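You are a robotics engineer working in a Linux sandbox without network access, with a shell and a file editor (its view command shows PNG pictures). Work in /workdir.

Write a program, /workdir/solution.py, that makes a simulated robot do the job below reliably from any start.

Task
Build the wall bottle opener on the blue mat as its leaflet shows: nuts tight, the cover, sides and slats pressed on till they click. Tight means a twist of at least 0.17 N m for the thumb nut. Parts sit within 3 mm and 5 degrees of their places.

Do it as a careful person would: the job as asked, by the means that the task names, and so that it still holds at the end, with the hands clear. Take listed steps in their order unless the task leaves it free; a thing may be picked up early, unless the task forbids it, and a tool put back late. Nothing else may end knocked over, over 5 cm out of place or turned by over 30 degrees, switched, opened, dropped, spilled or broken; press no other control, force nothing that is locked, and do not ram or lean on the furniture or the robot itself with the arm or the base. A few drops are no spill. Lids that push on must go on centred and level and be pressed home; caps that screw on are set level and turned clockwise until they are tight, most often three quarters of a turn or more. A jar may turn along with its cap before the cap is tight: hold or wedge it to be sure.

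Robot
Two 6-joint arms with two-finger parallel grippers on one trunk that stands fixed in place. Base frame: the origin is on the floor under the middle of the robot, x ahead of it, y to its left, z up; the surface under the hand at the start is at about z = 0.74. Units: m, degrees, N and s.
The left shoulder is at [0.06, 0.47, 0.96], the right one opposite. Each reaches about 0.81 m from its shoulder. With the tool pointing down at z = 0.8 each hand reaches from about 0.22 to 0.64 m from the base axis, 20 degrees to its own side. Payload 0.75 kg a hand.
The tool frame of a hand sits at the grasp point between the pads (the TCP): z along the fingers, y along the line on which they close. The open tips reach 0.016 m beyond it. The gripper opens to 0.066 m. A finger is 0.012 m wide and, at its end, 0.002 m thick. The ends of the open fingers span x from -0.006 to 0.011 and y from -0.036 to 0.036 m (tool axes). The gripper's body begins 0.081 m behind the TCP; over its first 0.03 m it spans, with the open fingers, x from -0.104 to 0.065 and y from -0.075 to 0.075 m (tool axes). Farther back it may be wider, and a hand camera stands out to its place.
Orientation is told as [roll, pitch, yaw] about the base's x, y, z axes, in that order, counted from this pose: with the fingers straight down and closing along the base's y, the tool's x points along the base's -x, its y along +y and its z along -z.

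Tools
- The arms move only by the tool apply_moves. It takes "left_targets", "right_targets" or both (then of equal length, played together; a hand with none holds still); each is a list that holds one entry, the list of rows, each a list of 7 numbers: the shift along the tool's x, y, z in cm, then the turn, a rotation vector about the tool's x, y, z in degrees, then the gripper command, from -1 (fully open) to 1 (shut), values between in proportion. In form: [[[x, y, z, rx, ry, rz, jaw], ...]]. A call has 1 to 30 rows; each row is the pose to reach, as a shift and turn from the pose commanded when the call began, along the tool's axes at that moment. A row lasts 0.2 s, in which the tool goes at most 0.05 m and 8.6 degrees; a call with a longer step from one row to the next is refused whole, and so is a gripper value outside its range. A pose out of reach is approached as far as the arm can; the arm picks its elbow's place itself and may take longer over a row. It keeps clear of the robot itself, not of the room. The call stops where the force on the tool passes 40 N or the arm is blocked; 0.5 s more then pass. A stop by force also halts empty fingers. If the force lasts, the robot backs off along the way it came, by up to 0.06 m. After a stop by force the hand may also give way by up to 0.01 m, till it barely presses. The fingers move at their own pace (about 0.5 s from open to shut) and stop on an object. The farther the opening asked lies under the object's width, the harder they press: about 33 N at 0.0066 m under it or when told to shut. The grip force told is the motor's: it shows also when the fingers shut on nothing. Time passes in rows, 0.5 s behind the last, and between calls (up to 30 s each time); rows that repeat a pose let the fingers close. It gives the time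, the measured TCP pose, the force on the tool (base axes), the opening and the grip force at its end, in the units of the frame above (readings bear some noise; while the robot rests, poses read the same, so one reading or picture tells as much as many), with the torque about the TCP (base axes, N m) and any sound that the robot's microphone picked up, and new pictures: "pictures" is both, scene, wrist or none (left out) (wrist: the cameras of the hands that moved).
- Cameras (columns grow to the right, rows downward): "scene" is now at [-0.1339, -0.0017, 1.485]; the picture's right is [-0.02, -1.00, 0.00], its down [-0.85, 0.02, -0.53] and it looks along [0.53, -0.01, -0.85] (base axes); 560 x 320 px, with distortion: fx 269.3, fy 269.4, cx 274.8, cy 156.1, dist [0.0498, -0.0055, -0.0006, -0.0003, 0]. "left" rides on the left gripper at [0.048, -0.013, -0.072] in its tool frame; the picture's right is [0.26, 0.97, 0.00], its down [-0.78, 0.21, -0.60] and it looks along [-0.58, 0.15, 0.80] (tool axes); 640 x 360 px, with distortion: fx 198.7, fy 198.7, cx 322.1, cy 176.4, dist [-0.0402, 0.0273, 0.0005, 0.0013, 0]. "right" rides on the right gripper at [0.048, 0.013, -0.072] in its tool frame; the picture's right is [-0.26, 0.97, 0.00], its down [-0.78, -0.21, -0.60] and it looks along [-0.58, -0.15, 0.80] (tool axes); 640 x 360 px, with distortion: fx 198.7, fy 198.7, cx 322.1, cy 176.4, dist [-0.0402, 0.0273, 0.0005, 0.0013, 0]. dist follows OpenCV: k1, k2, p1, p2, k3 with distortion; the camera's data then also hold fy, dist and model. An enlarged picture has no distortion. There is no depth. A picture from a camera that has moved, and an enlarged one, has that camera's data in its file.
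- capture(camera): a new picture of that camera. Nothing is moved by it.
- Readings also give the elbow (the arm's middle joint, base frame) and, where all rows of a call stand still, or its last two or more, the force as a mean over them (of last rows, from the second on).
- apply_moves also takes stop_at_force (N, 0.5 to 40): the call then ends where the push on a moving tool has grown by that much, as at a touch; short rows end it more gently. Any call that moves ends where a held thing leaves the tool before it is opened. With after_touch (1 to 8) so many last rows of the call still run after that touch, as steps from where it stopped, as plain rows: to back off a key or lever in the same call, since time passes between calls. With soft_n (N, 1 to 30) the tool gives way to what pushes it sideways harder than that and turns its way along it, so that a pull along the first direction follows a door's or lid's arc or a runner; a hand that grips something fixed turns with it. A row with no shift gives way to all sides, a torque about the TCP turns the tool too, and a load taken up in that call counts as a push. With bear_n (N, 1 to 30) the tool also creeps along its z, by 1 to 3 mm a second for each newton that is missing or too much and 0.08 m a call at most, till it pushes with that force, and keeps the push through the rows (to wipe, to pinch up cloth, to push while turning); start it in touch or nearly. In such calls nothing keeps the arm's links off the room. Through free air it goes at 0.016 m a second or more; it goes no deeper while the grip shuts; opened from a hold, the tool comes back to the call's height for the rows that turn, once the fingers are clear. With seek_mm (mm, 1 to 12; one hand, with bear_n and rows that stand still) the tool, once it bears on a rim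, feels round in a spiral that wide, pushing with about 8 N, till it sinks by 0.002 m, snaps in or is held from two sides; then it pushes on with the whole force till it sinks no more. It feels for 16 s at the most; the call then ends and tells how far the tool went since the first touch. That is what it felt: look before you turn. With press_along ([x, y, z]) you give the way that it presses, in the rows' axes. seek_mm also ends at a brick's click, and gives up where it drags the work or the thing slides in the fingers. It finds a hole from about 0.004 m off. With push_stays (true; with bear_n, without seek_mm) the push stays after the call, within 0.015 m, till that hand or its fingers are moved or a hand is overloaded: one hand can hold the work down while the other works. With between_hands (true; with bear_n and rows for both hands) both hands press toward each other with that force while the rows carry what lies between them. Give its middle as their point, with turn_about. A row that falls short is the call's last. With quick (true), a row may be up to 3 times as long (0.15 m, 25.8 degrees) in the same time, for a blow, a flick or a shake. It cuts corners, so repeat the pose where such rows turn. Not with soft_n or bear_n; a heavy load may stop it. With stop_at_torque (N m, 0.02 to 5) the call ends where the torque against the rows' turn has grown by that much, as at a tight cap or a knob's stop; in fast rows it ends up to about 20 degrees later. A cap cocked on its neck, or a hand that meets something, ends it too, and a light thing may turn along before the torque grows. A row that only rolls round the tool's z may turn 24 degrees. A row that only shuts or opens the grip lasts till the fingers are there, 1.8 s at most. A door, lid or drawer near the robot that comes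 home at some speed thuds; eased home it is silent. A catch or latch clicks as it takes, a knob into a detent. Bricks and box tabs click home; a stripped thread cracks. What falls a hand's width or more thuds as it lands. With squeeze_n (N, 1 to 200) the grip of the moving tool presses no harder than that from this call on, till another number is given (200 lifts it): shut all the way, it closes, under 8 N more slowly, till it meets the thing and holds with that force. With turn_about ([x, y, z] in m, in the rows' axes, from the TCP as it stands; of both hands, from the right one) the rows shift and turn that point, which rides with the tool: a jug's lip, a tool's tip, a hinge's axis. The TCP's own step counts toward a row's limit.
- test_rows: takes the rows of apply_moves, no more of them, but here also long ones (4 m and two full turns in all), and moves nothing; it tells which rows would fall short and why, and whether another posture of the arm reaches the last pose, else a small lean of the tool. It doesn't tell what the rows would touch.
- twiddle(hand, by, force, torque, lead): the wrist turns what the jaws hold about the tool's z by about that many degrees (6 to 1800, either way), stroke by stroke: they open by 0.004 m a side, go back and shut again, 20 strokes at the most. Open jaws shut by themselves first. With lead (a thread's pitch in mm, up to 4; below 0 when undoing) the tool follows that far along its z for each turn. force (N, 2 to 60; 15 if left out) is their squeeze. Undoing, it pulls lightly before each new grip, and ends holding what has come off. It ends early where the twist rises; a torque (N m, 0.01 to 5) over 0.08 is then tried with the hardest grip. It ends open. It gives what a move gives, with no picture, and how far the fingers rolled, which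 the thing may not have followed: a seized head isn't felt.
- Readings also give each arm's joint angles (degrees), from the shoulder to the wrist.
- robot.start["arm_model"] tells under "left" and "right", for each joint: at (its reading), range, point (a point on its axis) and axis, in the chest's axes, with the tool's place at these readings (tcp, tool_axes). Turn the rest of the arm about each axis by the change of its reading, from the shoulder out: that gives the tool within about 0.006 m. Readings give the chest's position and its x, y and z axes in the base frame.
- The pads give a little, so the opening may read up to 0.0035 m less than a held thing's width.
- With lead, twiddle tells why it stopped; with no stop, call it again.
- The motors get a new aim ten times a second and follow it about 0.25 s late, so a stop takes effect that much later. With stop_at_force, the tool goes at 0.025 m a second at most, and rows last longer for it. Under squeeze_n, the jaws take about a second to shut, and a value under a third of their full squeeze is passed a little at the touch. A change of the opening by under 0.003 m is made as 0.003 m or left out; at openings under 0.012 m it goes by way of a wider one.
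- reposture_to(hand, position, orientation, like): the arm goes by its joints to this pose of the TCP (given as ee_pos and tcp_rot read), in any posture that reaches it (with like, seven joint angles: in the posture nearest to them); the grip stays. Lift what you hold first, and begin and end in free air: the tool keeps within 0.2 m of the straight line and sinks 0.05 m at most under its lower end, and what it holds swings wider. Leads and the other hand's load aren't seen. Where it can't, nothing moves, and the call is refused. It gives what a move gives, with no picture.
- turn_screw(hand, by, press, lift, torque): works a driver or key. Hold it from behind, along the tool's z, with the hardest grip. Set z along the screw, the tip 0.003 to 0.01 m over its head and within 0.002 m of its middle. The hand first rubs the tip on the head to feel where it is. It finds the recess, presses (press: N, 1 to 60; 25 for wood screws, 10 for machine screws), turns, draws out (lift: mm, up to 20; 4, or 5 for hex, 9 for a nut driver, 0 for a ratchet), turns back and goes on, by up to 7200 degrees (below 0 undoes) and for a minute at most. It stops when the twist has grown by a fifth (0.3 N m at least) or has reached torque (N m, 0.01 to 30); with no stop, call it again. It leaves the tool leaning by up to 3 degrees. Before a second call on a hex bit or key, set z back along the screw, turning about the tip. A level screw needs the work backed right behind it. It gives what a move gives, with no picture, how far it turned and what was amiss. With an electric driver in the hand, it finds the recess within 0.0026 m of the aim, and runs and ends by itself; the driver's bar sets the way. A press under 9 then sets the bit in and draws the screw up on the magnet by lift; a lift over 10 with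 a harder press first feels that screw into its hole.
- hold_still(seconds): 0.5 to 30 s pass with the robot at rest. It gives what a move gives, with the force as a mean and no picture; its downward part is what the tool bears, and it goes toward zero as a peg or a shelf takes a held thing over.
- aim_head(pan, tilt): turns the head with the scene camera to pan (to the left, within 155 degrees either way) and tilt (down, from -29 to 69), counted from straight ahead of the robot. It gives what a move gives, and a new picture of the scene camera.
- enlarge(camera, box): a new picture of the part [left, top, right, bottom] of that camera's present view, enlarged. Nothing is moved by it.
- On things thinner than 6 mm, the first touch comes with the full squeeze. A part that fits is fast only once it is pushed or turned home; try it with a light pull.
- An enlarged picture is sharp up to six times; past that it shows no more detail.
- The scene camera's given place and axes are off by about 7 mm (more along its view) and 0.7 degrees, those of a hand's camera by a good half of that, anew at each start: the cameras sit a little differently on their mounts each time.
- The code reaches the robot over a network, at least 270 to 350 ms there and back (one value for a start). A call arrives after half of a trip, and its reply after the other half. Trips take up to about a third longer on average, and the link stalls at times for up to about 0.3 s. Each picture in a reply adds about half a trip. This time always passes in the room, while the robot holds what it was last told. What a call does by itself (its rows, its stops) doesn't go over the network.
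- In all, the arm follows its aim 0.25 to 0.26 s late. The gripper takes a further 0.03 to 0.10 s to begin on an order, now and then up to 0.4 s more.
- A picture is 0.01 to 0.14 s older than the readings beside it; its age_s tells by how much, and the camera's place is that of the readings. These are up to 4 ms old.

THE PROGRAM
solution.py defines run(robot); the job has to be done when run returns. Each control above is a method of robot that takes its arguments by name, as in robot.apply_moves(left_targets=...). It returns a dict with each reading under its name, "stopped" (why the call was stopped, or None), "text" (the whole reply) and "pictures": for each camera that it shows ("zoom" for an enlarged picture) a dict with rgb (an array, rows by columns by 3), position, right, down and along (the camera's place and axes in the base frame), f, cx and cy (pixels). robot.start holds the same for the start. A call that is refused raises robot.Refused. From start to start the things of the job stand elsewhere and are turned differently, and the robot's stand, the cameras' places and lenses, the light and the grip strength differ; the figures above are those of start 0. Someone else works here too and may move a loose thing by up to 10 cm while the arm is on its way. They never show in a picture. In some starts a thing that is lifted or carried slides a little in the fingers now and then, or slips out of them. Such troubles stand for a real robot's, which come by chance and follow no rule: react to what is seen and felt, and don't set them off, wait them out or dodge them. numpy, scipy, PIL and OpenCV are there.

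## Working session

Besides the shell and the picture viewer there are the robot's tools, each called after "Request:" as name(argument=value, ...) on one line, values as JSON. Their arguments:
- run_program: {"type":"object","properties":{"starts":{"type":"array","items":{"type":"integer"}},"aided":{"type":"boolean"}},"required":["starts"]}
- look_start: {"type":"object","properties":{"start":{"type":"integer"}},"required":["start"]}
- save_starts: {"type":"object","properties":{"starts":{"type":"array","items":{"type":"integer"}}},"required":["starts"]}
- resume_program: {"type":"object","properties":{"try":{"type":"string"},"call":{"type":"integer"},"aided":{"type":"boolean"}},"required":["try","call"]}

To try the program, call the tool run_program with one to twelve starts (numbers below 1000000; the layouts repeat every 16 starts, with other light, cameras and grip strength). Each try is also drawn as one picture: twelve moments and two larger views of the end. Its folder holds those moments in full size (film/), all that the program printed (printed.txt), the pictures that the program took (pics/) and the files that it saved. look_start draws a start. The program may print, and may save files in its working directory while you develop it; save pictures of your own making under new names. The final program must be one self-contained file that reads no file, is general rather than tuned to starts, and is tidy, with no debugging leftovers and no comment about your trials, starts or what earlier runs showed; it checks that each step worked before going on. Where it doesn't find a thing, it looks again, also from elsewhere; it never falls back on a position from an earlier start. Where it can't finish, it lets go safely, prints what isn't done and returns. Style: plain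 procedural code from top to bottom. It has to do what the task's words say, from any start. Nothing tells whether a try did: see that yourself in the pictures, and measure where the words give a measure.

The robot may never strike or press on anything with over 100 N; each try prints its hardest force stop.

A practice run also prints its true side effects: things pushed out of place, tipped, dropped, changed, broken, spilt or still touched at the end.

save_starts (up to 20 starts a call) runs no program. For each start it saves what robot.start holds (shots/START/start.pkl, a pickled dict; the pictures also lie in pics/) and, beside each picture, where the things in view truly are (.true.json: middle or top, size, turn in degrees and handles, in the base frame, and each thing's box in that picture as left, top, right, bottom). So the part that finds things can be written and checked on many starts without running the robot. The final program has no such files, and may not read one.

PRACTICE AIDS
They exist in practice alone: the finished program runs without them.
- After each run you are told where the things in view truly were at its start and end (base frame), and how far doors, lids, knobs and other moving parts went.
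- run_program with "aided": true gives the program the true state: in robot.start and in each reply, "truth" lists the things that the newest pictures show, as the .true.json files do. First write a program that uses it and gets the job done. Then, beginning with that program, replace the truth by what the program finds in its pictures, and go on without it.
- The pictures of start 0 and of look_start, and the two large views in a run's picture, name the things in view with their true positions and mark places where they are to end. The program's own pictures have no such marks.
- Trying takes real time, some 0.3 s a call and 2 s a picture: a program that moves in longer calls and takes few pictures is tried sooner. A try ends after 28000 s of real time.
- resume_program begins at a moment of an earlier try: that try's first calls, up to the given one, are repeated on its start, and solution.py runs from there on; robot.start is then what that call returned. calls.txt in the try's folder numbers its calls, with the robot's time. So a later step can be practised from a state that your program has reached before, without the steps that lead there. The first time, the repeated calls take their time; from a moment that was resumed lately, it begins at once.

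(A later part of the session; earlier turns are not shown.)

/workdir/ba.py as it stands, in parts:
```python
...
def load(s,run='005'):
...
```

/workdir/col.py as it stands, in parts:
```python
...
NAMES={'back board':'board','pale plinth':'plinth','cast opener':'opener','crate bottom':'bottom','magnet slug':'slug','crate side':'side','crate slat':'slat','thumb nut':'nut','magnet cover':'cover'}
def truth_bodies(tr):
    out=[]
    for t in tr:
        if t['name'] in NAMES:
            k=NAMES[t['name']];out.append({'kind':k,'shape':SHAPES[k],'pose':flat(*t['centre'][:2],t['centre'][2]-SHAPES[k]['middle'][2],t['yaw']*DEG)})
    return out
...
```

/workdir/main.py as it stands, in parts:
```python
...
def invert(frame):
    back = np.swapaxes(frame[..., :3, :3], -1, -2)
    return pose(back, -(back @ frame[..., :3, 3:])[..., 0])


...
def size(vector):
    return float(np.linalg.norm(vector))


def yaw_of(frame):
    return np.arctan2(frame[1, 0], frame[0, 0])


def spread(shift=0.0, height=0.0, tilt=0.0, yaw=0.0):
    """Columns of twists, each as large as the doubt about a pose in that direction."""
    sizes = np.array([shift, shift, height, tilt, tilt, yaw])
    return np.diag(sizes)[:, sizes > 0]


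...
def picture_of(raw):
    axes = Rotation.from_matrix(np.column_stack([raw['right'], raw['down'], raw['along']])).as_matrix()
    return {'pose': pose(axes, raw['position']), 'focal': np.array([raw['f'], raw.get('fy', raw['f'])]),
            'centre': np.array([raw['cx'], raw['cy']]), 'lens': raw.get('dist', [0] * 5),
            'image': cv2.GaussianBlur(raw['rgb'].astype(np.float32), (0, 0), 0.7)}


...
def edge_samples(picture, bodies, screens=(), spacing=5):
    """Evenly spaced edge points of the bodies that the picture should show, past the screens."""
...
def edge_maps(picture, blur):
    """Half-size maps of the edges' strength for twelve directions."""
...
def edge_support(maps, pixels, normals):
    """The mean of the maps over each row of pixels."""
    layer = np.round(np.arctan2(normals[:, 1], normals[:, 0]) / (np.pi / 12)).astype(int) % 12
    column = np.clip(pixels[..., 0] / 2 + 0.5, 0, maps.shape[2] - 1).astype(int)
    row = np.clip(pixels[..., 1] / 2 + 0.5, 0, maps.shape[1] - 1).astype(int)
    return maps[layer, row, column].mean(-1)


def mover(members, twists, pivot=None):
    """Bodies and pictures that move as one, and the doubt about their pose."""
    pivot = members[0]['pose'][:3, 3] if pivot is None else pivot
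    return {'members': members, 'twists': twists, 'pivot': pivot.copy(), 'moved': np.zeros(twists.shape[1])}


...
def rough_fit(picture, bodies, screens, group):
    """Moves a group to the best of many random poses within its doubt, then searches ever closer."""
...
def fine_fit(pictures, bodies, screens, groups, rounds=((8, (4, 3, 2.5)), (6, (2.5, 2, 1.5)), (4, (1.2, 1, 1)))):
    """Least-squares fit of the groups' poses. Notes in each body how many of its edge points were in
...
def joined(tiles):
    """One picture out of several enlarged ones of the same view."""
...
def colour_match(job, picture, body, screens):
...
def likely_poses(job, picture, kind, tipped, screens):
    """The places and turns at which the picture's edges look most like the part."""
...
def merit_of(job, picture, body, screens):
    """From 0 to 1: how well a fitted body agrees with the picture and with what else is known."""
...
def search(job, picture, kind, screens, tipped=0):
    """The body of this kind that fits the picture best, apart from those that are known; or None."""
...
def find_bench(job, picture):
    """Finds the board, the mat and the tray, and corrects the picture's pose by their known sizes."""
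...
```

```bash
cd /workdir; cat src/c_find.py; cat t_find.py; cat kin.py; cat dev.py; cat dbg.py; cat build.py
```

```text
# ---------------------------------------------------------------- finding things

# Lit and shaded tone of each part against the table's: log brightness, red over green, green over blue.
TONES = {
    'plinth': ((0.9, -0.17, 0.0), (0.5, -0.1, 0.1)), 'opener': ((-0.1, -0.23, -0.18), (-0.7, -0.2, -0.15)),
    'bottom': ((0.55, 0.03, 0.13), (-0.1, 0.18, 0.36)), 'side': ((0.58, -0.04, 0.25), (0.0, 0.1, 0.5)),
    'slat': ((0.2, 0.5, 0.12), (-0.3, 0.6, 0.25)), 'nut': ((0.6, -0.06, 0.3), (-0.6, 0.19, 0.69)),
    'slug': ((0.6, -0.26, -0.16), (-0.4, -0.08, 0.05)), 'cover': ((0.62, -0.15, 0.06), (0.05, -0.07, 0.19))}
# The turn about its own z after which a part looks and fits the same.
SYMMETRY = {'board': 360, 'plinth': 180, 'opener': 360, 'bottom': 180, 'side': 180, 'slat': 180,
            'nut': 15, 'slug': 15, 'cover': 15}
ROUND = ('nut', 'slug', 'cover')
SLOTTED = ('side', 'bottom')
# How a part may lie after a fall: turned about its own x by so many degrees.
TIPPED = {'nut': (90, 180), 'slug': (90,), 'cover': (90, 180), 'bottom': (90,), 'side': (90,)}
# Where the board's middle is looked for, from the robot; and the parts, from the mat's middle.
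BOARD_AREA = np.array([[0.38, -0.25], [0.75, 0.33]])
AREA = np.array([[-0.30, -0.28], [0.18, 0.32]])


def grid(low, high, step):
    x, y = np.meshgrid(np.arange(low[0], high[0], step), np.arange(low[1], high[1], step), indexing='ij')
    return np.stack([x, y, 0 * x], -1)


def find_mat(picture, board):
    """The pose of the rectangle of the mat's size that best covers the blue near the board; or None."""
    step = 0.002
    points = grid(board['pose'][:2, 3] - (0.25, 0.35), board['pose'][:2, 3] + (0.25, 0.35), step) + UP * TABLE
    pixels, depth = project(picture, points)
    covered = hidden(points.reshape(-1, 3), picture['pose'][:3, 3], board).reshape(depth.shape)
    shown = in_frame(picture, pixels, depth) & ~covered
    colour = np.log(colours_at(picture, pixels) + 8)
    colour -= np.median(colour[shown], axis=0)
    blue = np.minimum((colour[..., 2] - colour[..., 0]) / 0.8, (colour[..., 2] - colour[..., 1]) / 0.43)
    blue = np.clip((blue - 0.35) / 0.25, -0.6, 1) * shown
    best = (0.04, None)
    for yaw in np.arange(-25, 25.1, 1) * DEG:
        offset = grid((-0.2, -0.2), (0.201, 0.201), step) @ about(2, yaw)
        kernel = (np.abs(offset[..., :2]) < (0.075, 0.18)).all(-1)
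        merit = cv2.filter2D(blue, -1, kernel / kernel.sum(), borderType=cv2.BORDER_CONSTANT)
        merit[np.linalg.norm(points - board['pose'][:3, 3], axis=-1) > 0.16] = 0
        if merit.max() > best[0]:
            best = (merit.max(), flat(*points.reshape(-1, 3)[merit.argmax()], yaw))
    return best[1]


def joined(tiles):
    """One picture out of several enlarged ones of the same view."""
    def inner(picture):
        return np.array([[picture['focal'][0], 0, picture['centre'][0]],
                         [0, picture['focal'][1], picture['centre'][1]], [0, 0, 1]])
    whole = dict(tiles[0])
    sizes = [np.array(tile['image'].shape[1::-1]) for tile in tiles]
    maps = [inner(whole) @ whole['pose'][:3, :3].T @ tile['pose'][:3, :3] @ np.linalg.inv(inner(tile)) for tile in tiles]
    corners = np.vstack([cv2.perspectiveTransform(np.array([[(0.0, 0.0), span]]), warp)[0] for span, warp in zip(sizes, maps)])
    low = np.ceil(corners.min(0))
    span = tuple((corners.max(0) - low - 1).astype(int))
    total, weight = 0, 1e-9
    for tile, warp in zip(tiles, maps):
        warp = np.array([[1, 0, -low[0]], [0, 1, -low[1]], [0, 0, 1]]) @ warp
        fade = np.outer(*[np.bartlett(n) + 0.01 for n in tile['image'].shape[:2]]).astype(np.float32)
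        fade = cv2.warpPerspective(fade, warp, span)[..., None]
        total = total + fade * cv2.warpPerspective(tile['image'], warp, span, borderMode=cv2.BORDER_REPLICATE)
        weight = weight + fade
    whole.update(image=(total / weight).astype(np.float32), centre=whole['centre'] - low)
    return whole


def tone_match(job, picture, kind, pixels):
    """From 0 to 1: how well the colour at each pixel suits this kind of part."""
    if 'table tone' not in picture:
        places, depth = project(picture, carry(job['bench']['pose'], grid((-0.28, -0.26), (0.14, 0.24), 0.01)))
        places = places[in_frame(picture, places, depth)]
        picture['table tone'] = np.median(colours_at(picture, places[None])[0], axis=0) if len(places) else 90.0
    rows = np.resize(pixels, (len(pixels) // 1000 + 1, 1000, 2))
    level = np.log((colours_at(picture, rows).reshape(-1, 3)[:len(pixels)] + 8) / (picture['table tone'] + 8))
    leeway = (0.3, 0.08, 0.1)
    tone = np.column_stack([level.mean(1), -np.diff(level)]) / leeway
    lit, shaded = np.array(TONES[kind]) / leeway
    share = np.clip((tone - lit) @ (shaded - lit) / size(shaded - lit) ** 2, 0, 1)
    return np.exp(-0.5 * ((tone - lit - np.outer(share, shaded - lit)) ** 2).sum(1))


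def colour_match(job, picture, body, screens):
    corners = body['shape']['corners']
    mix = np.random.default_rng(0).dirichlet(np.full(len(corners), 2.5 / len(corners)), 60)
    points = carry(body['pose'], mix @ corners)
    pixels, depth = project(picture, points)
    shown = in_frame(picture, pixels, depth)
    for screen in screens:
        shown &= ~hidden(points, picture['pose'][:3, 3], screen)
    return tone_match(job, picture, body['kind'], pixels[shown]).mean() if shown.sum() > 3 else 0.0


def resting_height(job, kind, points, tipped=0):
    """The height of what a part rests on when its middle is over these points."""
    reach = 0.45 * SHAPES[kind]['radius']
    if kind == 'board':
        return np.full(points.shape[:-1], TABLE + 0.002)
    height = np.full(points.shape[:-1], TABLE)
    for body, count in ((job['bench'], None), (job['board'], 1)):
        local = carry(invert(body['pose']), points)[..., :2]
        for _, low, high in body['shape']['solids'][:count]:
            over = ((local > low[:2] - reach) & (local < high[:2] + reach)).all(-1)
            height = np.where(over, np.maximum(height, body['pose'][2, 3] + high[2]), height)
    if kind in SLOTTED and not tipped:
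        in_rack = np.abs(height - TABLE - RACK_TOP) < 0.001
        height = np.where(in_rack, height - SLOT_DEPTH, height)
    return height


def lying(kind, tipped):
    """The pose of a part that rests with its middle over the origin."""
    turn = about(0, tipped * DEG)
    middle = turn @ SHAPES[kind]['middle']
    return pose(turn, (-middle[0], -middle[1], -(SHAPES[kind]['corners'] @ turn.T)[:, 2].min()))


def unexplained(picture, maps, known):
    """The edge maps with what the known bodies account for toned down."""
    covered = np.zeros(maps.shape[1:], np.uint8)
    for body in known:
        corners, depths = project(picture, carry(body['pose'], body['shape']['corners']))
        if body['kind'] in TONES and depths.min() > 0.01:
            cv2.fillConvexPoly(covered, cv2.convexHull(np.int32(corners / 2)), 1)
        elif body['kind'] in ('board', 'bench'):
            for pixel in edge_samples(picture, [body], spacing=3)['pixel']:
                cv2.circle(covered, np.int32(pixel / 2 + 0.5), 2, 1, -1)
    return np.where(covered > 0, np.float32(0.25), np.minimum(maps, 0.7))


def likely_poses(job, picture, kind, tipped, screens):
    """The places and turns at which the picture's edges look most like the part."""
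    shape, rest = SHAPES[kind], lying(kind, tipped)
    step = max(0.0025, shape['radius'] / 26)
    if kind == 'board':
        places = grid(*BOARD_AREA, step).reshape(-1, 3)
    else:
        places = carry(job['bench']['pose'], grid(*AREA, step).reshape(-1, 3))
    places[:, 2] = resting_height(job, kind, places, tipped)
    middles = places + carry(rest, shape['middle'])
    pixels, depth = project(picture, middles)
    tone = np.ones(len(places))
    if kind != 'board':
        upper = project(picture, places + 1.9 * carry(rest, shape['middle']))[0]
        tone = np.maximum(tone_match(job, picture, kind, pixels), tone_match(job, picture, kind, upper))
    keep = in_frame(picture, pixels, depth) & (tone > 0.15) & (distance(middles, screens, 0.01) > 0.002)
    if not keep.any():
        return []
    places, pixels = places[keep], pixels[keep]
    maps = unexplained(picture, edge_maps(picture, 6 if kind == 'board' else 3), screens)
    yaws = [0] if kind in ROUND and tipped != 90 else np.arange(0, 360 if tipped else SYMMETRY[kind], 4 if step > 0.003 else 6)
    merit = np.zeros((len(places), len(yaws)))
    cells = np.unique(places[:, :2] // (0.1 * np.median(depth[keep])), axis=0, return_inverse=True)[1].ravel()
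    for cell in range(cells.max() + 1):
        inside = np.nonzero(cells == cell)[0]
        anchor = inside[len(inside) // 2]
        for column, yaw in enumerate(yaws):
            frame = flat(*places[anchor], yaw * DEG) @ rest
            points, along, _ = outline(shape, carry(invert(frame), picture['pose'][:3, 3]))
            some = np.nonzero(points[:, 2] > (SLOT_DEPTH if kind in SLOTTED and not tipped else -1))[0]
            some = some[::len(some) // 70 + 1]
            template = project(picture, carry(frame, points[some]))[0]
            tangent = project(picture, carry(frame, points[some] + 1e-4 * along[some]))[0] - template
            merit[inside, column] = edge_support(maps, pixels[inside, None] + template - pixels[anchor], tangent[:, ::-1] * (1, -1))
    merit *= 1 + tone[keep, None]
    found = []
    while len(found) < 50 and merit.max() > 0:
        row, column = np.unravel_index(merit.argmax(), merit.shape)
        found += [flat(*places[row], (yaws[column] + flip) * DEG) @ rest for flip in range(0, SYMMETRY[kind], 180)]
        merit[np.linalg.norm(places[:, :2] - places[row, :2], axis=1) < 2.5 * step] = 0
    return found


def middle_of(body):
    return carry(body['pose'], body['shape']['middle'])


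def in_line(picture, body, others):
    """Whether the body only covers a known one of its kind."""
    eye = picture['pose'][:3, 3]
    ray = (middle_of(body) - eye) / size(middle_of(body) - eye)
    return any(other['kind'] == body['kind'] and size(np.cross(middle_of(other) - eye, ray)) < 0.008 for other in others)


def bar_contrast(picture, opener):
    """Above zero if the opener's shiny bar is at the end where its pose has it."""
    spots = (grid((19, -8), (25.1, 8.1), 1) + (0, 0, 12)) * MM
    bar, hood = [colours_at(picture, project(picture, carry(opener['pose'], spots * (end, 1, 1)))[0]) for end in (1, -1)]
    return np.ptp(bar.mean((1, 2))) - np.ptp(hood.mean((1, 2)))


def merit_of(job, picture, body, screens):
    """From 0 to 1: how well a fitted body agrees with the picture and with what else is known."""
    others = [screen for screen in screens if screen['kind'] != 'bench']
    inner = carry(body['pose'], 0.7 * body['shape']['corners'] + 0.3 * body['shape']['middle'])
    if distance(inner, others, 0.01).min() < 0 or in_line(picture, body, others):
        return 0
    if body['kind'] == 'opener' and bar_contrast(picture, body) < 0:
        return 0
    colour = 1 if body['kind'] == 'board' else colour_match(job, picture, body, screens)
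    return body['match'] * min(1, 0.4 + colour) * body['seen'] / (body['seen'] + 3)


def search(job, picture, kind, screens, tipped=0):
    """The body of this kind that fits the picture best, apart from those that are known; or None."""
    maps = np.minimum(edge_maps(picture, 6 if kind == 'board' else 3), 0.7)
    bodies = []
    for frame in likely_poses(job, picture, kind, tipped, screens):
        body = {'kind': kind, 'shape': SHAPES[kind], 'pose': frame}
        samples = edge_samples(picture, [body], screens)
        if len(samples['pixel']) > 8:
            body.update(seen=len(samples['pixel']), match=edge_support(maps, samples['pixel'], samples['normal']))
            bodies.append(body)
    bodies = sorted(bodies, key=lambda body: -merit_of(job, picture, body, screens))[:6]
    for body in bodies:
        rough_fit(picture, [body], screens, mover([body], spread(0.002 if kind in ROUND else 0.005, 0, 0, 2 * DEG)))
        fine_fit([picture], [body], screens, [mover([body], spread(0.004, 0.006 if kind == 'board' else 0.001, 0, 3 * DEG))])
        body['merit'] = merit_of(job, picture, body, screens)
    return max((body for body in bodies if body['merit'] > 0.47), key=lambda body: body['merit'], default=None)


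def find_bench(job, picture):
    """Finds the board, the mat and the tray, and corrects the picture's pose by their known sizes."""
    board = search(job, picture, 'board', [])
    if board is None:
        return False
    board['pose'][2, 3] = TABLE + 0.002
    movers = [mover([picture], spread(0.007, 0.01, 0.7 * DEG, 0.7 * DEG)), mover([board], spread(0.02, 0, 0, 3 * DEG))]
    rough_fit(picture, [board], [], movers[1])
    fine_fit([picture], [board], [], movers)
    mat = find_mat(picture, board)
    if mat is None:
        return False
    bench = {'kind': 'bench', 'shape': SHAPES['bench'], 'pose': mat}
    fine_fit([picture], [bench, board], [], movers + [mover([bench], spread(0.004, 0, 0, DEG))])
    job.update(board=board, bench=bench, surroundings={'kind': 'surroundings', 'shape': SURROUNDINGS, 'pose': bench['pose']})
    return bench['match'] > 0.35 and board['match'] > 0.55


from col import *
import sys
ims=[]
for s in(2,4,9,10,12,15):
    L=pickle.load(open(f'runs/007_start{s}/log.pkl','rb'));t0=time.time()
    head=[e for e in L if e['tag']=='head'][0];B=truth_bodies(head['truth'])
    p=joined([picture_of(e['pictures']['zoom']) for e in L if e['tag']=='survey'])
    job={};ok=find_bench(job,p);b=job['bench'];K=[b,job['board'],job['surroundings']]
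    out=[]
    for k in('side','side','bottom','plinth','opener','slat','slat','cover','nut','nut','slug'):
        f=search(job,p,k,K)
        if f is None:out.append(k+' MISSING');continue
        K.append(f);nx=search(job,p,k,K) if len(sys.argv)>1 and sum(x.get('kind')==k for x in K)==sum(x==k for x in('side','side','bottom','plinth','opener','slat','slat','cover','nut','nut','slug')) else None
        t=min([x for x in B if x['kind']==k] or [f],key=lambda x:size(x['pose'][:3,3]-f['pose'][:3,3]));tb=[x for x in B if x['kind']=='board'][0]
        d=difference(invert(tb['pose'])@t['pose'],invert(K[1]['pose'])@f['pose']);per=SYMMETRY[k]
        out.append('%s %.2f%s e%.1f/%.0f'%(k,f['merit'],'(%.2f)'%nx['merit'] if nx else '',size(d[:3])*1e3,0 if k in ROUND else (d[5]/DEG+per/2)%per-per/2))
    print(s,'%.1fs'%(time.time()-t0),p['image'].shape,'bench %.2f board %.2f'%(b['match'],K[1]['match']),b['pose'][:2,3]*1e3,'; '.join(out))
    ims.append(draw(p,K[:2]+K[3:],sc=1))
mont([i[80:540,180:1050] for i in ims],"v/a.png",1)
import numpy as np
from scipy.spatial.transform import Rotation
DOWN=np.diag([-1.,1.,-1.])
SHOULDER={'left':np.array([0.06,0.47,0.96]),'right':np.array([0.06,-0.47,0.96])}
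UPPER=np.array([0.05955,0,0.3]); FORE=0.3; HAND=0.19974
FLANGE=np.array([[0,0,1.],[0,1,0],[-1,0,0]])
def rot_x(a): c,s=np.cos(a),np.sin(a); return np.array([[1,0,0],[0,c,-s],[0,s,c]])
def rot_y(a): c,s=np.cos(a),np.sin(a); return np.array([[c,0,s],[0,1,0],[-s,0,c]])
def rot_z(a): c,s=np.cos(a),np.sin(a); return np.array([[c,-s,0],[s,c,0],[0,0,1]])
def pose(R=np.eye(3),p=(0,0,0)):
    T=np.eye(4);T[:3,:3]=R;T[:3,3]=p;return T
def inv(T): return pose(T[:3,:3].T,-T[:3,:3].T@T[:3,3])
def rpy2R(a): return Rotation.from_euler('xyz',a,degrees=True).as_matrix()@DOWN
def R2rpy(R): return Rotation.from_matrix(R@DOWN).as_euler('xyz',degrees=True)
def rv(R): return Rotation.from_matrix(R).as_rotvec()
def vr(v): return Rotation.from_rotvec(v).as_matrix()
def chain(hand,q):
    R1=rot_z(q[0]);R2=R1@rot_y(q[1]);R3=R2@rot_y(q[2]-np.pi/2);R4=R3@rot_x(q[3]);R5=R4@rot_y(q[4]);R6=R5@rot_x(q[5])
    s=SHOULDER[hand];e=s+R2@UPPER;w=e+R3[:,0]*FORE
    return pose(R6@FLANGE,w+R6[:,0]*HAND),np.array([s,s,e,w,w,w]),np.array([R1[:,2],R1[:,1],R1[:,1],R3[:,0],R4[:,1],R5[:,0]])
def fk(hand,q): return chain(hand,q)[0]
def jac(hand,q):
    T,P,A=chain(hand,q)
    return np.vstack([np.cross(A,T[:3,3]-P).T,A.T])
def ik(hand,T):
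    w=T[:3,3]-HAND*T[:3,2]-SHOULDER[hand]
    L=np.hypot(UPPER[0],UPPER[2]);d=np.linalg.norm(w)
    if d>L+FORE-1e-4: return None
    q1=np.arctan2(w[1],w[0]);a=np.arctan2(np.hypot(w[0],w[1]),w[2])
    up=a-np.arccos((L*L+d*d-FORE**2)/(2*L*d));fo=a+np.arccos((FORE**2+d*d-L*L)/(2*FORE*d))
    q2=up-np.arctan2(UPPER[0],UPPER[2]);q3=fo-q2
    M=(rot_z(q1)@rot_y(fo-np.pi/2)).T@T[:3,:3]@FLANGE.T
    return np.array([q1,q2,q3,np.arctan2(M[1,0],-M[2,0]),np.arccos(np.clip(M[0,0],-1,1)),np.arctan2(M[0,1],M[0,2])])
def read(r,h): return pose(rpy2R(r[h+'_tcp_rot']),r[h+'_ee_pos'])
from kin import *
import pickle,time
np.set_printoptions(precision=2,suppress=True,linewidth=200)
def lean_pose(p,az,lean,flip=False):
    a=np.array([np.cos(np.radians(az)),np.sin(np.radians(az)),0]);t=np.radians(lean)
    z=-(np.sin(t)*a+np.cos(t)*np.array([0,0,1.]));x=np.cos(t)*a-np.sin(t)*np.array([0,0,1.])
    if flip:x=-x
    return pose(np.column_stack([x,np.cross(z,x),z]),p)
S={'cmd':{},'jaw':{'left':-1,'right':-1},'log':[]}
def log(tag,r,h=None):
    e={k:v for k,v in r.items() if k not in('text',)}
    e['tag']=tag;e['hand']=h;e['cmd']={k:v.copy() for k,v in S['cmd'].items()}
    S['log'].append(e)
def save(): pickle.dump(S['log'],open('log.pkl','wb'))
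def rep(robot,h,T):
    r=robot.reposture_to(hand=h,position=list(T[:3,3]),orientation=list(R2rpy(T[:3,:3])))
    S['cmd'][h]=T.copy();log('rep',r,h);return r
def go(robot,h,T,jaw=None,step=0.03,astep=7,hold=0,tag='go',**k):
    if jaw is not None:S['jaw'][h]=jaw
    D=inv(S['cmd'][h])@T;v=np.degrees(rv(D[:3,:3]))
    n=int(min(30-hold,max(1,np.ceil(np.linalg.norm(D[:3,3])/step),np.ceil(np.linalg.norm(v)/astep))))
    rows=[list(np.r_[D[:3,3]*100*(i+1)/n,v*(i+1)/n,S['jaw'][h]]) for i in range(n)]
    rows+=[rows[-1]]*hold
    r=robot.apply_moves(**{h+'_targets':[rows]},**k)
    S['cmd'][h]=T.copy();log(tag,r,h);return r
def zoom(robot,h,box,tag='zoom'):
    r=robot.enlarge(camera=h,box=box);log(tag,r,h);return r
from main import *
import pickle,glob,time
from mont import mont
np.set_printoptions(precision=2,suppress=True,linewidth=200)
cv2.setNumThreads(1)
def draw(pic,bodies,screens=(),sc=1,gamma=0.75,crop=None,colors=None):
    im=np.clip(pic['image'][:,:,::-1],0,255);im=(255*(im/255.)**gamma).astype(np.uint8)
    im=cv2.resize(im,None,fx=sc,fy=sc,interpolation=cv2.INTER_CUBIC if sc>1 else cv2.INTER_AREA)
    if bodies:
        s=edge_samples(pic,bodies,screens,spacing=5/sc)
        for u,o in zip(s['pixel'],s['owner']): cv2.circle(im,tuple(np.round(((u+.5)*sc-.5)*16).astype(int)),9,colors[o] if colors else(0,255,0),-1,cv2.LINE_AA,4)
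    if crop: im=im[int(crop[1]*sc):int(crop[3]*sc),int(crop[0]*sc):int(crop[2]*sc)]
    return np.ascontiguousarray(im)
DOWN=np.diag([-1.,1,-1])
def readT(r,h): return pose(Rotation.from_euler('xyz',r[h+'_tcp_rot'],degrees=True).as_matrix()@DOWN,r[h+'_ee_pos'])
import glob,sys
text=''.join(open(f).read() for f in sorted(glob.glob('/workdir/src/[a-z]_*.py')))
open('/workdir/main.py','w').write(text.rstrip()+'\n')
```

```bash
cd /workdir; cat col.py | head -40; cat mont.py; cat solution.py; ls runs; ls shots | head -30; cat start0/pics/000_scene.json | head -30
```

```text
from dbg import *
NAMES={'back board':'board','pale plinth':'plinth','cast opener':'opener','crate bottom':'bottom','magnet slug':'slug','crate side':'side','crate slat':'slat','thumb nut':'nut','magnet cover':'cover'}
def truth_bodies(tr):
    out=[]
    for t in tr:
        if t['name'] in NAMES:
            k=NAMES[t['name']];out.append({'kind':k,'shape':SHAPES[k],'pose':flat(*t['centre'][:2],t['centre'][2]-SHAPES[k]['middle'][2],t['yaw']*DEG)})
    return out
if __name__=='__main__':
  R={}
  for s in(2,4,9,10,12,15):
    L=pickle.load(open(f'runs/007_start{s}/log.pkl','rb'));Z=[picture_of(e['pictures']['zoom']) for e in L if e['tag']=='survey']
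    if s==2:print([(z['centre'],z['pose'][:3,2]) for z in Z[:2]])
    B=truth_bodies([e for e in L if e['tag']=='head'][0]['truth']);c=[b for b in B if b['kind']=='bottom'][0]['pose']
    bench={'kind':'bench','shape':SHAPES['bench'],'pose':flat(c[0,3]+.122,c[1,3],TABLE)}
    m=mover(Z,spread(.008,.008,.012,.012));rough_fit(Z[4],B+[bench],[],m);fine_fit(Z,B+[bench],[],[m])
    def col(T,P):
        P=carry(T,np.array(P)*MM);o=[]
        for z in Z:
            uv,d=project(z,P);ok=in_frame(z,uv,d)
            if ok.any():o.append(colours_at(z,uv[ok][None])[0])
        return np.median(np.vstack(o),0)
    g=np.array([(x,y,0) for x in range(-280,140,10) for y in range(-260,240,10)]);ref=col(bench['pose'],g)
    R.setdefault('ref',[]).append(ref)
    def feat(c):
        l=np.log((c+8)/(ref+8));return [l.mean(),l[0]-l[1],l[1]-l[2]]
    R.setdefault('mat',[]).append(feat(col(bench['pose'],[(-70,y,2) for y in range(-170,170,10)])))
    for b in B:
        k=b['kind'];top={'board':20,'opener':5,'side':52.5}.get(k,b['shape']['corners'][:,2].max()/MM);h=b['shape']['corners'][:,:2].max(0)/MM*0.6
        R.setdefault(k,[]).append(feat(col(b['pose'],[(x*h[0],y*h[1],top) for x in(-1,-.7,.7,1) for y in(-1,-.6,.6,1)])))
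        if k in('nut','slug','cover','side','bottom'):
            r=b['shape']['corners'][:,1].max()/MM;T=flat(*b['pose'][:3,3])
            R.setdefault(k+' face',[]).append(feat(col(T,[(-r*np.cos(a),r*np.sin(a),top-z) for a in(-.7,-.3,0,.3,.7) for z in(4,7,10)])))
  for k,v in R.items():print(k.ljust(12),' | '.join(' '.join('%5.2f'%x for x in a) for a in v[::1+(len(v)>7)]))
import sys,cv2,numpy as np
def mont(files,out,cols=2,scale=1.0,gamma=1.0):
    ims=[]
    for f in files:
        im=cv2.imread(f) if isinstance(f,str) else f
        if scale!=1: im=cv2.resize(im,None,fx=scale,fy=scale,interpolation=cv2.INTER_CUBIC if scale>1 else cv2.INTER_AREA)
        if gamma!=1: im=(255*(im/255.)**gamma).astype(np.uint8)
        if isinstance(f,str): cv2.putText(im,f.split('/')[-1][:-4],(4,14),0,0.45,(0,255,0),1)
        ims.append(im)
    h=max(i.shape[0] for i in ims);w=max(i.shape[1] for i in ims)
    rows=(len(ims)+cols-1)//cols
    M=np.zeros((rows*h,cols*w,3),np.uint8)
    for k,i in enumerate(ims):
        M[k//cols*h:k//cols*h+i.shape[0],k%cols*w:k%cols*w+i.shape[1]]=i
    cv2.imwrite(out,M)
if __name__=='__main__':
    mont(sys.argv[5:],sys.argv[1],int(sys.argv[2]),float(sys.argv[3]),float(sys.argv[4]))
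import sys; sys.path.insert(0,'/workdir')
from dev import *
def run(robot):
    h='right';T=lean_pose([0.50,-0.05,0.90],225,30);rep(robot,h,T)
    def step(d,tag,n=1,hold=0,**k):
        T=S['cmd'][h].copy();T[:3,3]+=np.array(d)*1e-3;go(robot,h,T,step=max(1e-9,np.linalg.norm(d)*1e-3/n*1.001),hold=hold,tag=tag,**k)
    step([0,0,-10],'pre',5)
    for i in range(6):step([0,0,0],'zero')
    for i in range(16):step([0,0,-0.5],'z.5')
    for i in range(8):step([0,0,-2],'z2')
    for i in range(8):step([0,0,-2],'z2slow',8)
    for i in range(16):step([0,1,0],'y1')
    for i in range(8):step([0,1,0],'y1hold',1,5)
    for i in range(8):step([0,1,0],'y1force',1,stop_at_force=30)
    for i in range(4):log('still',robot.hold_still(seconds=4),h)
    save()
002_start1
003_start10
004_start0
005_start0
005_start14
006_start0
007_start10
007_start12
007_start15
007_start2
007_start4
007_start9
008_start0
0
1
10
11
12
13
14
15
2
3
4
5
6
7
8
9
{"position": [-0.1339, -0.0017, 1.485], "right": [-0.0223, -0.9998, 0.0], "down": [-0.8481, 0.0189, -0.5295], "along": [0.5294, -0.0118, -0.8483], "f": 269.3, "cx": 274.8, "cy": 156.1, "fy": 269.4, "dist": [0.0498, -0.0055, -0.0006, -0.0003, 0], "model": "radial", "age_s": 0.104}
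```

View /workdir/start0/pics/000_scene.png

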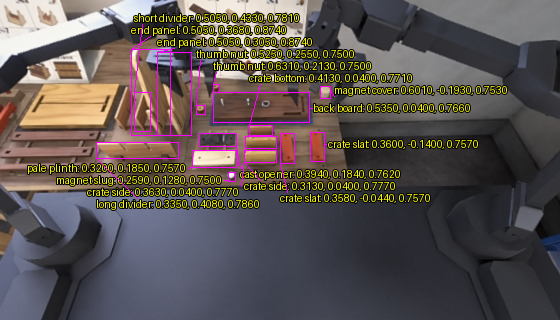

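```bash
cd /workdir; ls shots/0 shots/0/pics; cat > lay.py <<'E'
from col import *
import json
def layout(s):
    seen=[]
    for f in glob.glob(f'shots/{s}/pics/*.true.json'):
        d=json.load(open(f));d=d['things'] if isinstance(d,dict) and 'things' in d else d
        for t in d:
            if t['name'] in NAMES and not any(o['name']==t['name'] and size(np.array(o['centre'])-t['centre'])<.003 for o in seen): seen.append(t)
    return truth_bodies(seen)
if __name__=='__main__':
    for s in range(16):
        B=sorted(layout(s),key=lambda b:b['kind'])
        print(s,' '.join('%s(%.0f,%.0f,%.0f%s)'%(b['kind'][:3],*(b['pose'][:3,3]*1e3-(0,0,740)),'' if b['kind'] in ROUND else ';%.0f'%(yaw_of(b['pose'])/DEG)) for b in B))
E
python3 lay.py
```

```text
shots/0:
pics
start.pkl

shots/0/pics:
000_left.json
000_left.png
000_left.true.json
000_right.json
000_right.png
000_right.true.json
000_scene.json
000_scene.png
000_scene.true.json
0 boa(535,40,2;-90) bot(413,40,6;-90) cov(601,-193,0) nut(631,213,-0) nut(525,255,-0) ope(394,184,12;-89) pli(320,185,12;-90) sid(313,40,6;-90) sid(363,40,6;-90) sla(358,-44,12;-86) sla(360,-140,12;-90) slu(259,128,0)
1 boa(535,140,2;-90) bot(413,140,6;-90) cov(538,-87,0) nut(490,344,-0) nut(560,352,-0) ope(391,263,12;-87) pli(320,285,12;-90) sid(313,140,6;-90) sid(363,140,6;-90) sla(358,19,12;-90) sla(363,-35,12;-90) slu(406,-85,0)
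2 boa(585,40,2;-90) bot(463,40,6;-90) cov(673,-207,0) nut(508,256,-0) ope(467,163,12;-55) pli(370,185,12;-90) sid(363,40,6;-90) sid(413,40,6;-90) sla(412,-78,12;-97) sla(413,-135,12;-90) slu(613,-174,0)
3 boa(535,40,2;-90) bot(413,40,6;-90) cov(482,-200,0) nut(479,262,-0) nut(590,262,-0) ope(394,166,12;-85) pli(320,185,12;-90) sid(313,40,6;-90) sid(363,40,6;-90) sla(363,-57,12;-93) sla(362,-138,12;-90) slu(340,-203,0)
4 boa(571,-33,2;-93) bot(463,-10,6;-90) cov(561,-251,0) nut(520,181,-0) nut(661,188,-0) ope(453,135,12;-90) pli(370,135,12;-90) sid(363,-10,6;-90) sid(413,-10,6;-90) sla(413,-102,12;-84) sla(412,-185,12;-90) slu(423,-243,0)
5 boa(585,140,2;-90) bot(463,140,6;-90) cov(516,-97,0) nut(540,354,-0) nut(656,350,-0) ope(440,283,12;-91) pli(370,285,12;-90) sid(363,140,6;-90) sid(413,140,6;-90) sla(413,29,12;-86) sla(413,-35,12;-90) slu(324,100,0)
6 boa(535,40,2;-90) bot(413,40,6;-90) cov(571,-213,0) nut(551,249,-0) nut(453,105,0) ope(397,186,12;-90) pli(320,185,12;-90) sid(313,40,6;-90) sid(363,40,6;-90) sla(363,-65,12;-90) sla(358,-126,12;-91) slu(274,-68,0)
7 boa(585,90,2;-90) bot(463,90,6;-90) cov(617,-149,0) nut(423,324,-0) nut(514,292,-0) ope(453,235,12;-90) pli(370,235,12;-90) sid(363,90,6;-90) sid(413,90,6;-90) sla(412,-3,12;-89) sla(411,-90,12;-91) slu(544,-113,0)
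8 boa(535,140,2;-90) bot(413,140,6;-90) cov(574,-90,0) nut(265,128,-0) nut(575,356,-0) ope(388,266,12;-85) pli(320,285,12;-90) sid(313,140,6;-90) sid(363,140,6;-90) sla(363,23,12;-85) sla(359,-44,12;-88) slu(510,-77,0)
9 boa(585,90,2;-90) bot(463,90,6;-90) cov(681,-135,0) nut(544,294,-0) nut(690,277,-0) ope(446,218,12;-87) pli(370,235,12;-90) sid(363,90,6;-90) sid(413,90,6;-90) sla(410,1,12;-81) sla(411,-80,12;-85) slu(497,-157,0)
10 boa(542,32,2;96) bot(413,40,6;-90) cov(592,-193,0) nut(533,255,-0) nut(584,249,-0) ope(403,185,12;-90) pli(320,185,12;-90) sid(313,40,6;-90) sid(363,40,6;-90) sla(362,-60,12;-92) sla(359,-137,12;-94) slu(362,-198,0)
11 boa(535,140,2;-90) bot(413,140,6;-90) cov(535,-100,0) nut(647,330,-0) nut(545,362,-0) ope(384,267,12;-91) pli(320,285,12;-90) sid(313,140,6;-90) sid(363,140,6;-90) sla(363,55,12;-92) sla(367,-33,12;-90) slu(591,-93,0)
12 boa(561,-73,2;-91) bot(413,-60,6;-90) cov(492,-304,0) nut(656,173,-0) nut(560,142,-0) ope(426,84,12;-20) pli(320,85,12;-90) sid(313,-60,6;-90) sid(363,-60,6;-90) sla(363,-165,12;-90) sla(363,-235,12;-90) slu(463,-114,2)
13 boa(535,40,2;-90) bot(413,40,6;-90) cov(522,-182,0) nut(513,255,-0) nut(621,256,-0) ope(399,166,12;-89) pli(320,185,12;-90) sid(313,40,6;-90) sid(363,40,6;-90) sla(361,-74,12;-91) sla(363,-135,12;-90) slu(363,-197,0)
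14 boa(535,40,2;-90) bot(413,40,6;-90) cov(599,-174,0) nut(503,261,-0) nut(680,319,-0) ope(395,173,12;-103) pli(320,185,12;-90) sid(313,40,6;-90) sid(363,40,6;-90) sla(363,-52,12;-86) sla(359,-105,12;-90) slu(355,-197,0)
15 boa(535,-10,2;-90) bot(413,-10,6;-90) cov(484,-228,0) nut(514,201,-0) nut(573,201,-0) ope(393,135,12;-91) pli(314,136,12;-90) sid(313,-10,6;-90) sid(363,-10,6;-90) sla(360,-104,12;-80) sla(363,-185,12;-90) slu(450,-63,1)
```

```bash
cd /workdir; cat > t_dbg.py <<'E'
from col import *
for s in(10,12,15):
    L=pickle.load(open(f'runs/007_start{s}/log.pkl','rb'))
    head=[e for e in L if e['tag']=='head'][0];B=truth_bodies(head['truth'])
    p=joined([picture_of(e['pictures']['zoom']) for e in L if e['tag']=='survey'])
    job={};ok=find_bench(job,p);b=job['bench'];K=[b,job['board'],job['surroundings']]
    f=search(job,p,'side',K);K.append(f);print(s,f['pose'][:3,3]*1e3,yaw_of(f['pose'])/DEG,[x['pose'][:3,3]*1e3 for x in B if x['kind']=='side'])
    tb=[x for x in B if x['kind']=='board'][0]
    for t in B:
        if t['kind']!='side':continue
        T=job['board']['pose']@invert(tb['pose'])@t['pose']
        if size(T[:3,3]-f['pose'][:3,3])<.01:continue
        c=likely_poses(job,p,'side',0,K);d=[size(x[:3,3]-T[:3,3]) for x in c];i=np.argmin(d);print('cand',i,d[i],yaw_of(c[i])/DEG,len(c))
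        for fr in (T,c[i]):
            body={'kind':'side','shape':SHAPES['side'],'pose':fr}
            sm=edge_samples(p,[body],K);body.update(seen=len(sm['pixel']),match=edge_support(np.minimum(edge_maps(p,3),.7),sm['pixel'],sm['normal']))
            print(' pre',body['seen'],body['match'],merit_of(job,p,body,K))
            rough_fit(p,[body],K,mover([body],spread(.005,0,0,2*DEG)));fine_fit([p],[body],K,[mover([body],spread(.004,.001,0,3*DEG))]);print(' post',body['seen'],body['match'],merit_of(job,p,body,K),colour_match(job,p,body,K),body['pose'][:3,3]*1e3)
E
python3 t_dbg.py
```

```text
10 [362.13  42.74 746.32] 90.4439618827749 [array([313. ,  40. , 746.5]), array([363. ,  40. , 746.5])]
cand 0 0.003101580020644928 90.0 50
 pre 101 0.45214438 0.43910176
 post 100 0.5273278707921221 0.35639234596396907 0.2961212116315322 [323.13  42.93 747.21]
 pre 101 0.5002185 0.48578912
 post 101 0.49173406877706355 0.32035643966038607 0.2708340918750417 [323.34  43.   746.76]
12 [371.2  -65.76 746.29] 89.81152942501694 [array([313. , -60. , 746.5]), array([363. , -60. , 746.5])]
cand 1 0.0024998872788682424 90.0 50
 pre 97 0.45784128 0.444106
 post 98 0.5357185385923857 0.3678795945755539 0.3077246492418687 [332.42 -66.4  747.06]
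 pre 103 0.50655043 0.49221408
 post 101 0.523356576130827 0.34432036562896035 0.27744960012362785 [332.6  -66.38 746.49]
15 [368.99  -9.28 746.49] 89.88239432284533 [array([313. , -10. , 746.5]), array([363. , -10. , 746.5])]
cand 0 0.0010538989321188913 90.0 50
 pre 110 0.4931299 0.48003796
 post 108 0.4622827775237404 0.30865612887377747 0.28622480796419253 [330.44  -9.75 747.27]
 pre 111 0.46925375 0.45690498
 post 186 0.38284655014796126 0.3767696207805333 0.6379074762491079 [295.55  -7.44 746.52]
```

```bash
cd /workdir; sed -i "s/spread(0.002 if kind in ROUND else 0.005, 0, 0, 2 \* DEG)/spread(0.005 if kind == 'board' else 0.0015, 0, 0, 2 * DEG)/" src/c_find.py; python3 build.py; python3 t_find.py x
```

```text
2 11.9s (581, 1074, 3) bench 0.60 board 0.84 [595.25  28.13] side 0.88 e1.2/-0; side 0.87 e1.4/-0; bottom 0.61 e0.7/-0; plinth 0.91 e1.3/-0; opener 0.75 e0.8/-0; slat 0.92 e1.5/-0; slat 0.87 e1.7/-0; cover 0.83 e1.0/0; nut 0.66 e0.0/0; nut MISSING; slug 0.54 e1.3/0
4 11.8s (592, 1090, 3) bench 0.64 board 0.83 [588.83 -17.16] side 0.88 e2.0/-0; side 0.88 e1.6/-0; bottom 0.87 e1.3/-0; plinth 0.93 e2.3/-0; opener 0.86 e1.6/-0; slat 0.93 e2.3/-1; slat 0.91 e1.6/-0; cover 0.84 e1.3/0; nut 0.86 e3.0/0; nut 0.61 e1.9/0; slug 0.54 e3.3/0
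9 10.8s (539, 989, 3) bench 0.55 board 0.83 [578.37  88.88] side 0.81 e1.7/0; side 0.81(0.53) e1.9/-0; bottom 0.81 e1.0/0; plinth 0.89 e1.4/-0; opener 0.79 e1.5/-1; slat 0.83 e1.4/-0; slat 0.79 e1.5/-0; cover 0.79 e0.9/0; nut 0.84 e0.6/0; nut 0.78 e1.3/0; slug 0.63 e1.1/0
10 11.3s (598, 1091, 3) bench 0.59 board 0.81 [535.7   43.74] side 0.85 e1.8/0; side 0.85 e2.0/0; bottom 0.89 e1.2/0; plinth 0.89 e2.2/0; opener 0.88 e1.8/0; slat 0.90 e1.1/1; slat 0.81 e1.7/0; cover 0.80 e1.7/0; nut 0.85 e0.8/0; nut 0.85 e0.7/0; slug 0.62 e1.5/0
12 13.8s (565, 1032, 3) bench 0.51 board 0.87 [542.97 -66.1 ] side 0.80 e2.2/-1; side 0.80 e2.4/-0; bottom 0.88 e1.8/-1; plinth 0.95 e3.2/-1; opener 0.78 e2.3/0; slat 0.90 e2.2/-0; slat 0.89 e2.3/-0; cover 0.84 e1.8/0; nut 0.85 e2.5/0; nut 0.77 e2.0/0; slug 0.60 e1.6/0
15 14.4s (640, 1170, 3) bench 0.55 board 0.84 [540.6  -10.04] side 0.79 e0.6/0; side 0.76 e0.7/-0; bottom 0.89 e0.7/-0; plinth 0.92 e1.2/-0; opener 0.85 e0.4/0; slat 0.87 e1.0/-0; slat 0.86 e0.9/0; cover 0.82 e1.2/0; nut 0.84 e0.6/0; nut 0.82 e0.2/0; slug 0.68 e1.6/0
```

```bash
cd /workdir; cat err.py; python3 err.py | tail -30; cat body.py | head -30
```

```text
from ba import *
from scipy.optimize import least_squares
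D,sets=pickle.load(open('ba.pkl','rb'))
def grav(h,q):
    T,P,A=chain(h,q);s,e,w=P[0],P[2],P[3]
    ms=[(0.8,(s+e)/2+(e-s)*0.18,1),(0.75,e+(w-e)*0.55,2),(0.9,w+T[:3,2]*0.1-T[:3,0]*0.01,5)]
    tau=np.zeros(6)
    for m,c,last in ms:
        for j in range(last+1): tau[j]+=A[j]@np.cross(c-P[j],[0,0,-9.81*m])
    return tau
for s,(V,things,mount) in sets.items():
  for h in('right','left'):
    Vh=[v for v in V if v.get('hand')==h]
    G=np.array([grav(h,v['q']) for v in Vh])
    def pred(x,v,g,mode):
        dq=x[:6]+(x[12:18]*g if mode>0 else 0)
        return fk(h,v['q']+dq)@pose(vr(x[9:12]),x[6:9])@mount[h]
    for mode in(0,1):
        def res(x):
            o=[]
            for v,g in zip(Vh,G):
                T=pred(x,v,g,mode);o.append(np.r_[(v['Tc'][:3,3]-T[:3,3])*1e3,np.degrees(rv(v['Tc'][:3,:3]@T[:3,:3].T))*3])
            return np.r_[np.concatenate(o),x*10]
        x=least_squares(res,np.zeros(18),loss='soft_l1').x;R=res(x)[:-18].reshape(-1,6)/[1,1,1,3,3,3]
        print(s,h,mode,'dq',np.degrees(x[:6]),'mount',x[6:9]*1e3,np.degrees(x[9:12]),'c',np.degrees(x[12:]),'\n    rms',1.48*np.median(np.abs(R),0))
    if s==0:
      for v,g in list(zip(Vh,G)):
        if v['cam']=='zoom':continue
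        Tt=v['Tc']@inv(pose(vr(x[9:12]),x[6:9])@mount[h]);q=ik(h,Tt)
        if q is None:continue
        print(np.round(np.degrees(v['q'])),np.degrees(q-v['q']-x[:6]-x[12:]*g),np.degrees(ik(h,v['e']['cmd'][h])-v['q']),g[3:])
[-64.  29.  89.  28.  61. -92.] [-0.13 -0.09  0.15  0.19 -0.12 -0.2 ] [-0.29 -0.4  -1.11 -0.14  0.27  0.02] [-0.39 -0.04  0.  ]
[-52.  30.  91.   0.  60. -37.] [-0.04  0.03  0.03  0.15 -0.11 -0.19] [ 0.33 -0.37 -1.09 -0.33  0.36  0.47] [-0.05  0.05  0.  ]
[-35.  40.  72. -27.  43.  48.] [-0.01 -0.12  0.14 -0.01 -0.16  0.04] [ 0.11 -0.2  -1.32 -0.31 -0.18  0.42] [ 0.29  0.36 -0.  ]
[-51.  33.  96. -39.  28.  62.] [-0.12  0.05  0.02 -0.12 -0.15  0.04] [-0.12 -1.8  -0.13 -0.35 -0.39  0.19] [ 0.23  0.25 -0.  ]
[-44.  54.  46.  -0.  82.  11.] [-0.01 -0.18  0.45 -0.   -0.29 -0.04] [ 0.15 -0.39 -1.32  0.02  0.26 -0.36] [ 0.02  0.06 -0.  ]
[-42.  30.  88.  -3.  50.  12.] [ 0.04  0.09 -0.14  0.04  0.05  0.05] [ 0.46 -1.9  -0.1  -0.44 -0.38  0.41] [ 0.05  0.27 -0.  ]
[-63.  20. 113.  50.  39. -95.] [-0.2   0.02  0.04  0.3   0.16 -0.39] [-0.25 -1.23  0.06  0.4   0.1  -0.52] [-0.35 -0.06  0.  ]
[-52.  25. 101.  26.  38. -60.] [-0.01 -0.09  0.18  0.2  -0.09 -0.16] [-0.1  -0.5  -0.67  0.33  0.24 -0.08] [-0.24  0.21  0.  ]
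[-38.  49.  55.   0.  77.  21.] [-0.02 -0.15  0.46  0.07 -0.39 -0.07] [ 0.11 -0.17 -1.64 -0.06  0.44  0.09] [ 0.03  0.06 -0.  ]
[-35.  49.  58.  -9.  63.  35.] [ 0.07 -0.02  0.05 -0.08  0.03  0.16] [ 0.22 -2.19 -0.51 -0.33  0.14  0.39] [ 0.16  0.22 -0.  ]
[-53.  42.  65.  15.  71. -80.] [ 0.04 -0.09  0.2  -0.03 -0.18  0.01] [-0.23 -0.18 -1.44  0.21  0.35 -0.37] [-0.29  0.03  0.  ]
[-31.  48.  55. -22.  65.  62.] [ 0.07 -0.45  0.87 -0.16 -0.63  0.32] [ 0.15 -0.14 -1.68 -0.35  0.43  0.1 ] [ 0.36  0.19 -0.  ]
[-50.  22. 103.  -9.  45.  32.] [-0.08  0.08 -0.09  0.1  -0.05 -0.09] [-0.11 -1.8  -0.08 -0.26 -0.11 -0.  ] [ 0.11  0.24 -0.  ]
[-49.  24.  99.  38.  37. -67.] [ 0.1  -0.12  0.08 -0.11 -0.09  0.22] [-0.57 -0.42 -1.05  0.17  0.29 -0.54] [-0.31  0.21  0.  ]
[-45.  37.  75.   0.  69.  -3.] [ 0.08  0.07 -0.07 -0.05  0.04  0.14] [ 0.41 -0.53 -0.86 -0.35  0.16  0.38] [-0.01  0.07  0.  ]
[ -64.   28.  100.   44.   53. -105.] [-0.15  0.05 -0.08 -0.07  0.06 -0.01] [-0.36 -0.41 -0.32  0.14  0.54 -0.08] [-0.44 -0.15  0.  ]
[-57.  45.  63.  36.  73. -95.] [-0.05 -0.16  0.36  0.16 -0.18 -0.34] [ 0.06 -0.61 -1.12  0.26  0.46  0.05] [-0.54 -0.07  0.  ]
[-44.  34.  85.   0.  63. -12.] [ 0.04  0.14 -0.17 -0.02  0.16  0.09] [ 0.28 -1.73 -0.09 -0.14  0.22  0.33] [-0.02  0.06  0.  ]
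[-58.  39.  67.   0.  75.  12.] [-0.13 -0.06  0.12  0.11 -0.16 -0.19] [-0.17 -0.31 -1.62 -0.11  0.38  0.38] [ 0.02  0.06 -0.  ]
[-49.  31.  94.  -4.  43.  13.] [-0.04  0.06 -0.12  0.08  0.15 -0.01] [-0.06 -1.66 -0.48 -0.26 -0.17  0.15] [ 0.05  0.27 -0.  ]
[-49.  47.  59.  25.  72. -85.] [ 0.15 -0.36  0.61 -0.16 -0.48  0.  ] [ 0.14 -0.31 -1.51  0.27  0.62 -0.35] [-0.42  0.02  0.  ]
[-46.  53.  40.   0.  88.  43.] [-0.04 -0.42  0.83  0.1  -0.49 -0.14] [ 0.17  0.07 -2.23 -0.13  0.79  0.31] [ 0.06  0.04 -0.  ]
14 right 0 dq [ 1.19  0.79 -0.89 -3.54  0.76  0.67] mount [-2.98  2.67  9.86] [-0.4  -0.37  0.67] c [0. 0. 0. 0. 0. 0.] 
    rms [0.92 0.51 0.7  0.12 0.12 0.08]
14 right 1 dq [ 1.18  0.28  1.09 -3.58  0.78  0.67] mount [-2.16  2.7   9.88] [-0.41 -0.2   0.67] c [ 0.    0.06 -0.56 -0.64  0.08  0.57] 
    rms [0.4  0.39 0.78 0.13 0.17 0.05]
14 left 0 dq [ 0.07 -0.6   0.91 -1.36 -1.83  0.89] mount [ 3.73  2.14 -3.88] [-0.21 -0.51  0.89] c [0. 0. 0. 0. 0. 0.] 
    rms [0.64 1.44 0.39 0.09 0.11 0.08]
14 left 1 dq [ 0.06 -0.66 -0.27 -1.36 -1.8   0.89] mount [ 3.54  2.15 -3.66] [-0.21 -0.52  0.89] c [-0.   -0.    0.35  0.19 -0.48  0.21] 
    rms [0.63 1.1  0.32 0.11 0.1  0.06]
from ba import *
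from mont import mont
L=pickle.load(open('runs/006_start0/log.pkl','rb'));ims=[]
for i,e in enumerate(L):
    if e['tag']=='bodyz':
        v=view_of(e['pictures']['zoom']);T=read(L[i-1],'right');im=v['rgb'][:,:,::-1].copy();im=(255*(im/255.)**0.55).astype(np.uint8)
        for b in((-28,28,-75,75,-112,-85),(-104,-28,-25,25,-130,-85),(28,65,-8,34,-100,-66),(-25,25,-30,30,-200,-112)):
            lo,hi=np.array(b[0::2])*1e-3,np.array(b[1::2])*1e-3
            C=np.array([[(lo,hi)[k>>j&1][j] for j in range(3)] for k in range(8)]);uv=project(v,v['T'],apply(T,C))[0].round().astype(int)
            for k in range(8):
                for j in range(3):
                    if not k>>j&1:cv2.line(im,tuple(uv[k]),tuple(uv[k|1<<j]),(0,255,0),1)
        ims.append(im)
mont([ims[i] for i in(0,1,3,5)],'v/a.png',2,1,1)
```

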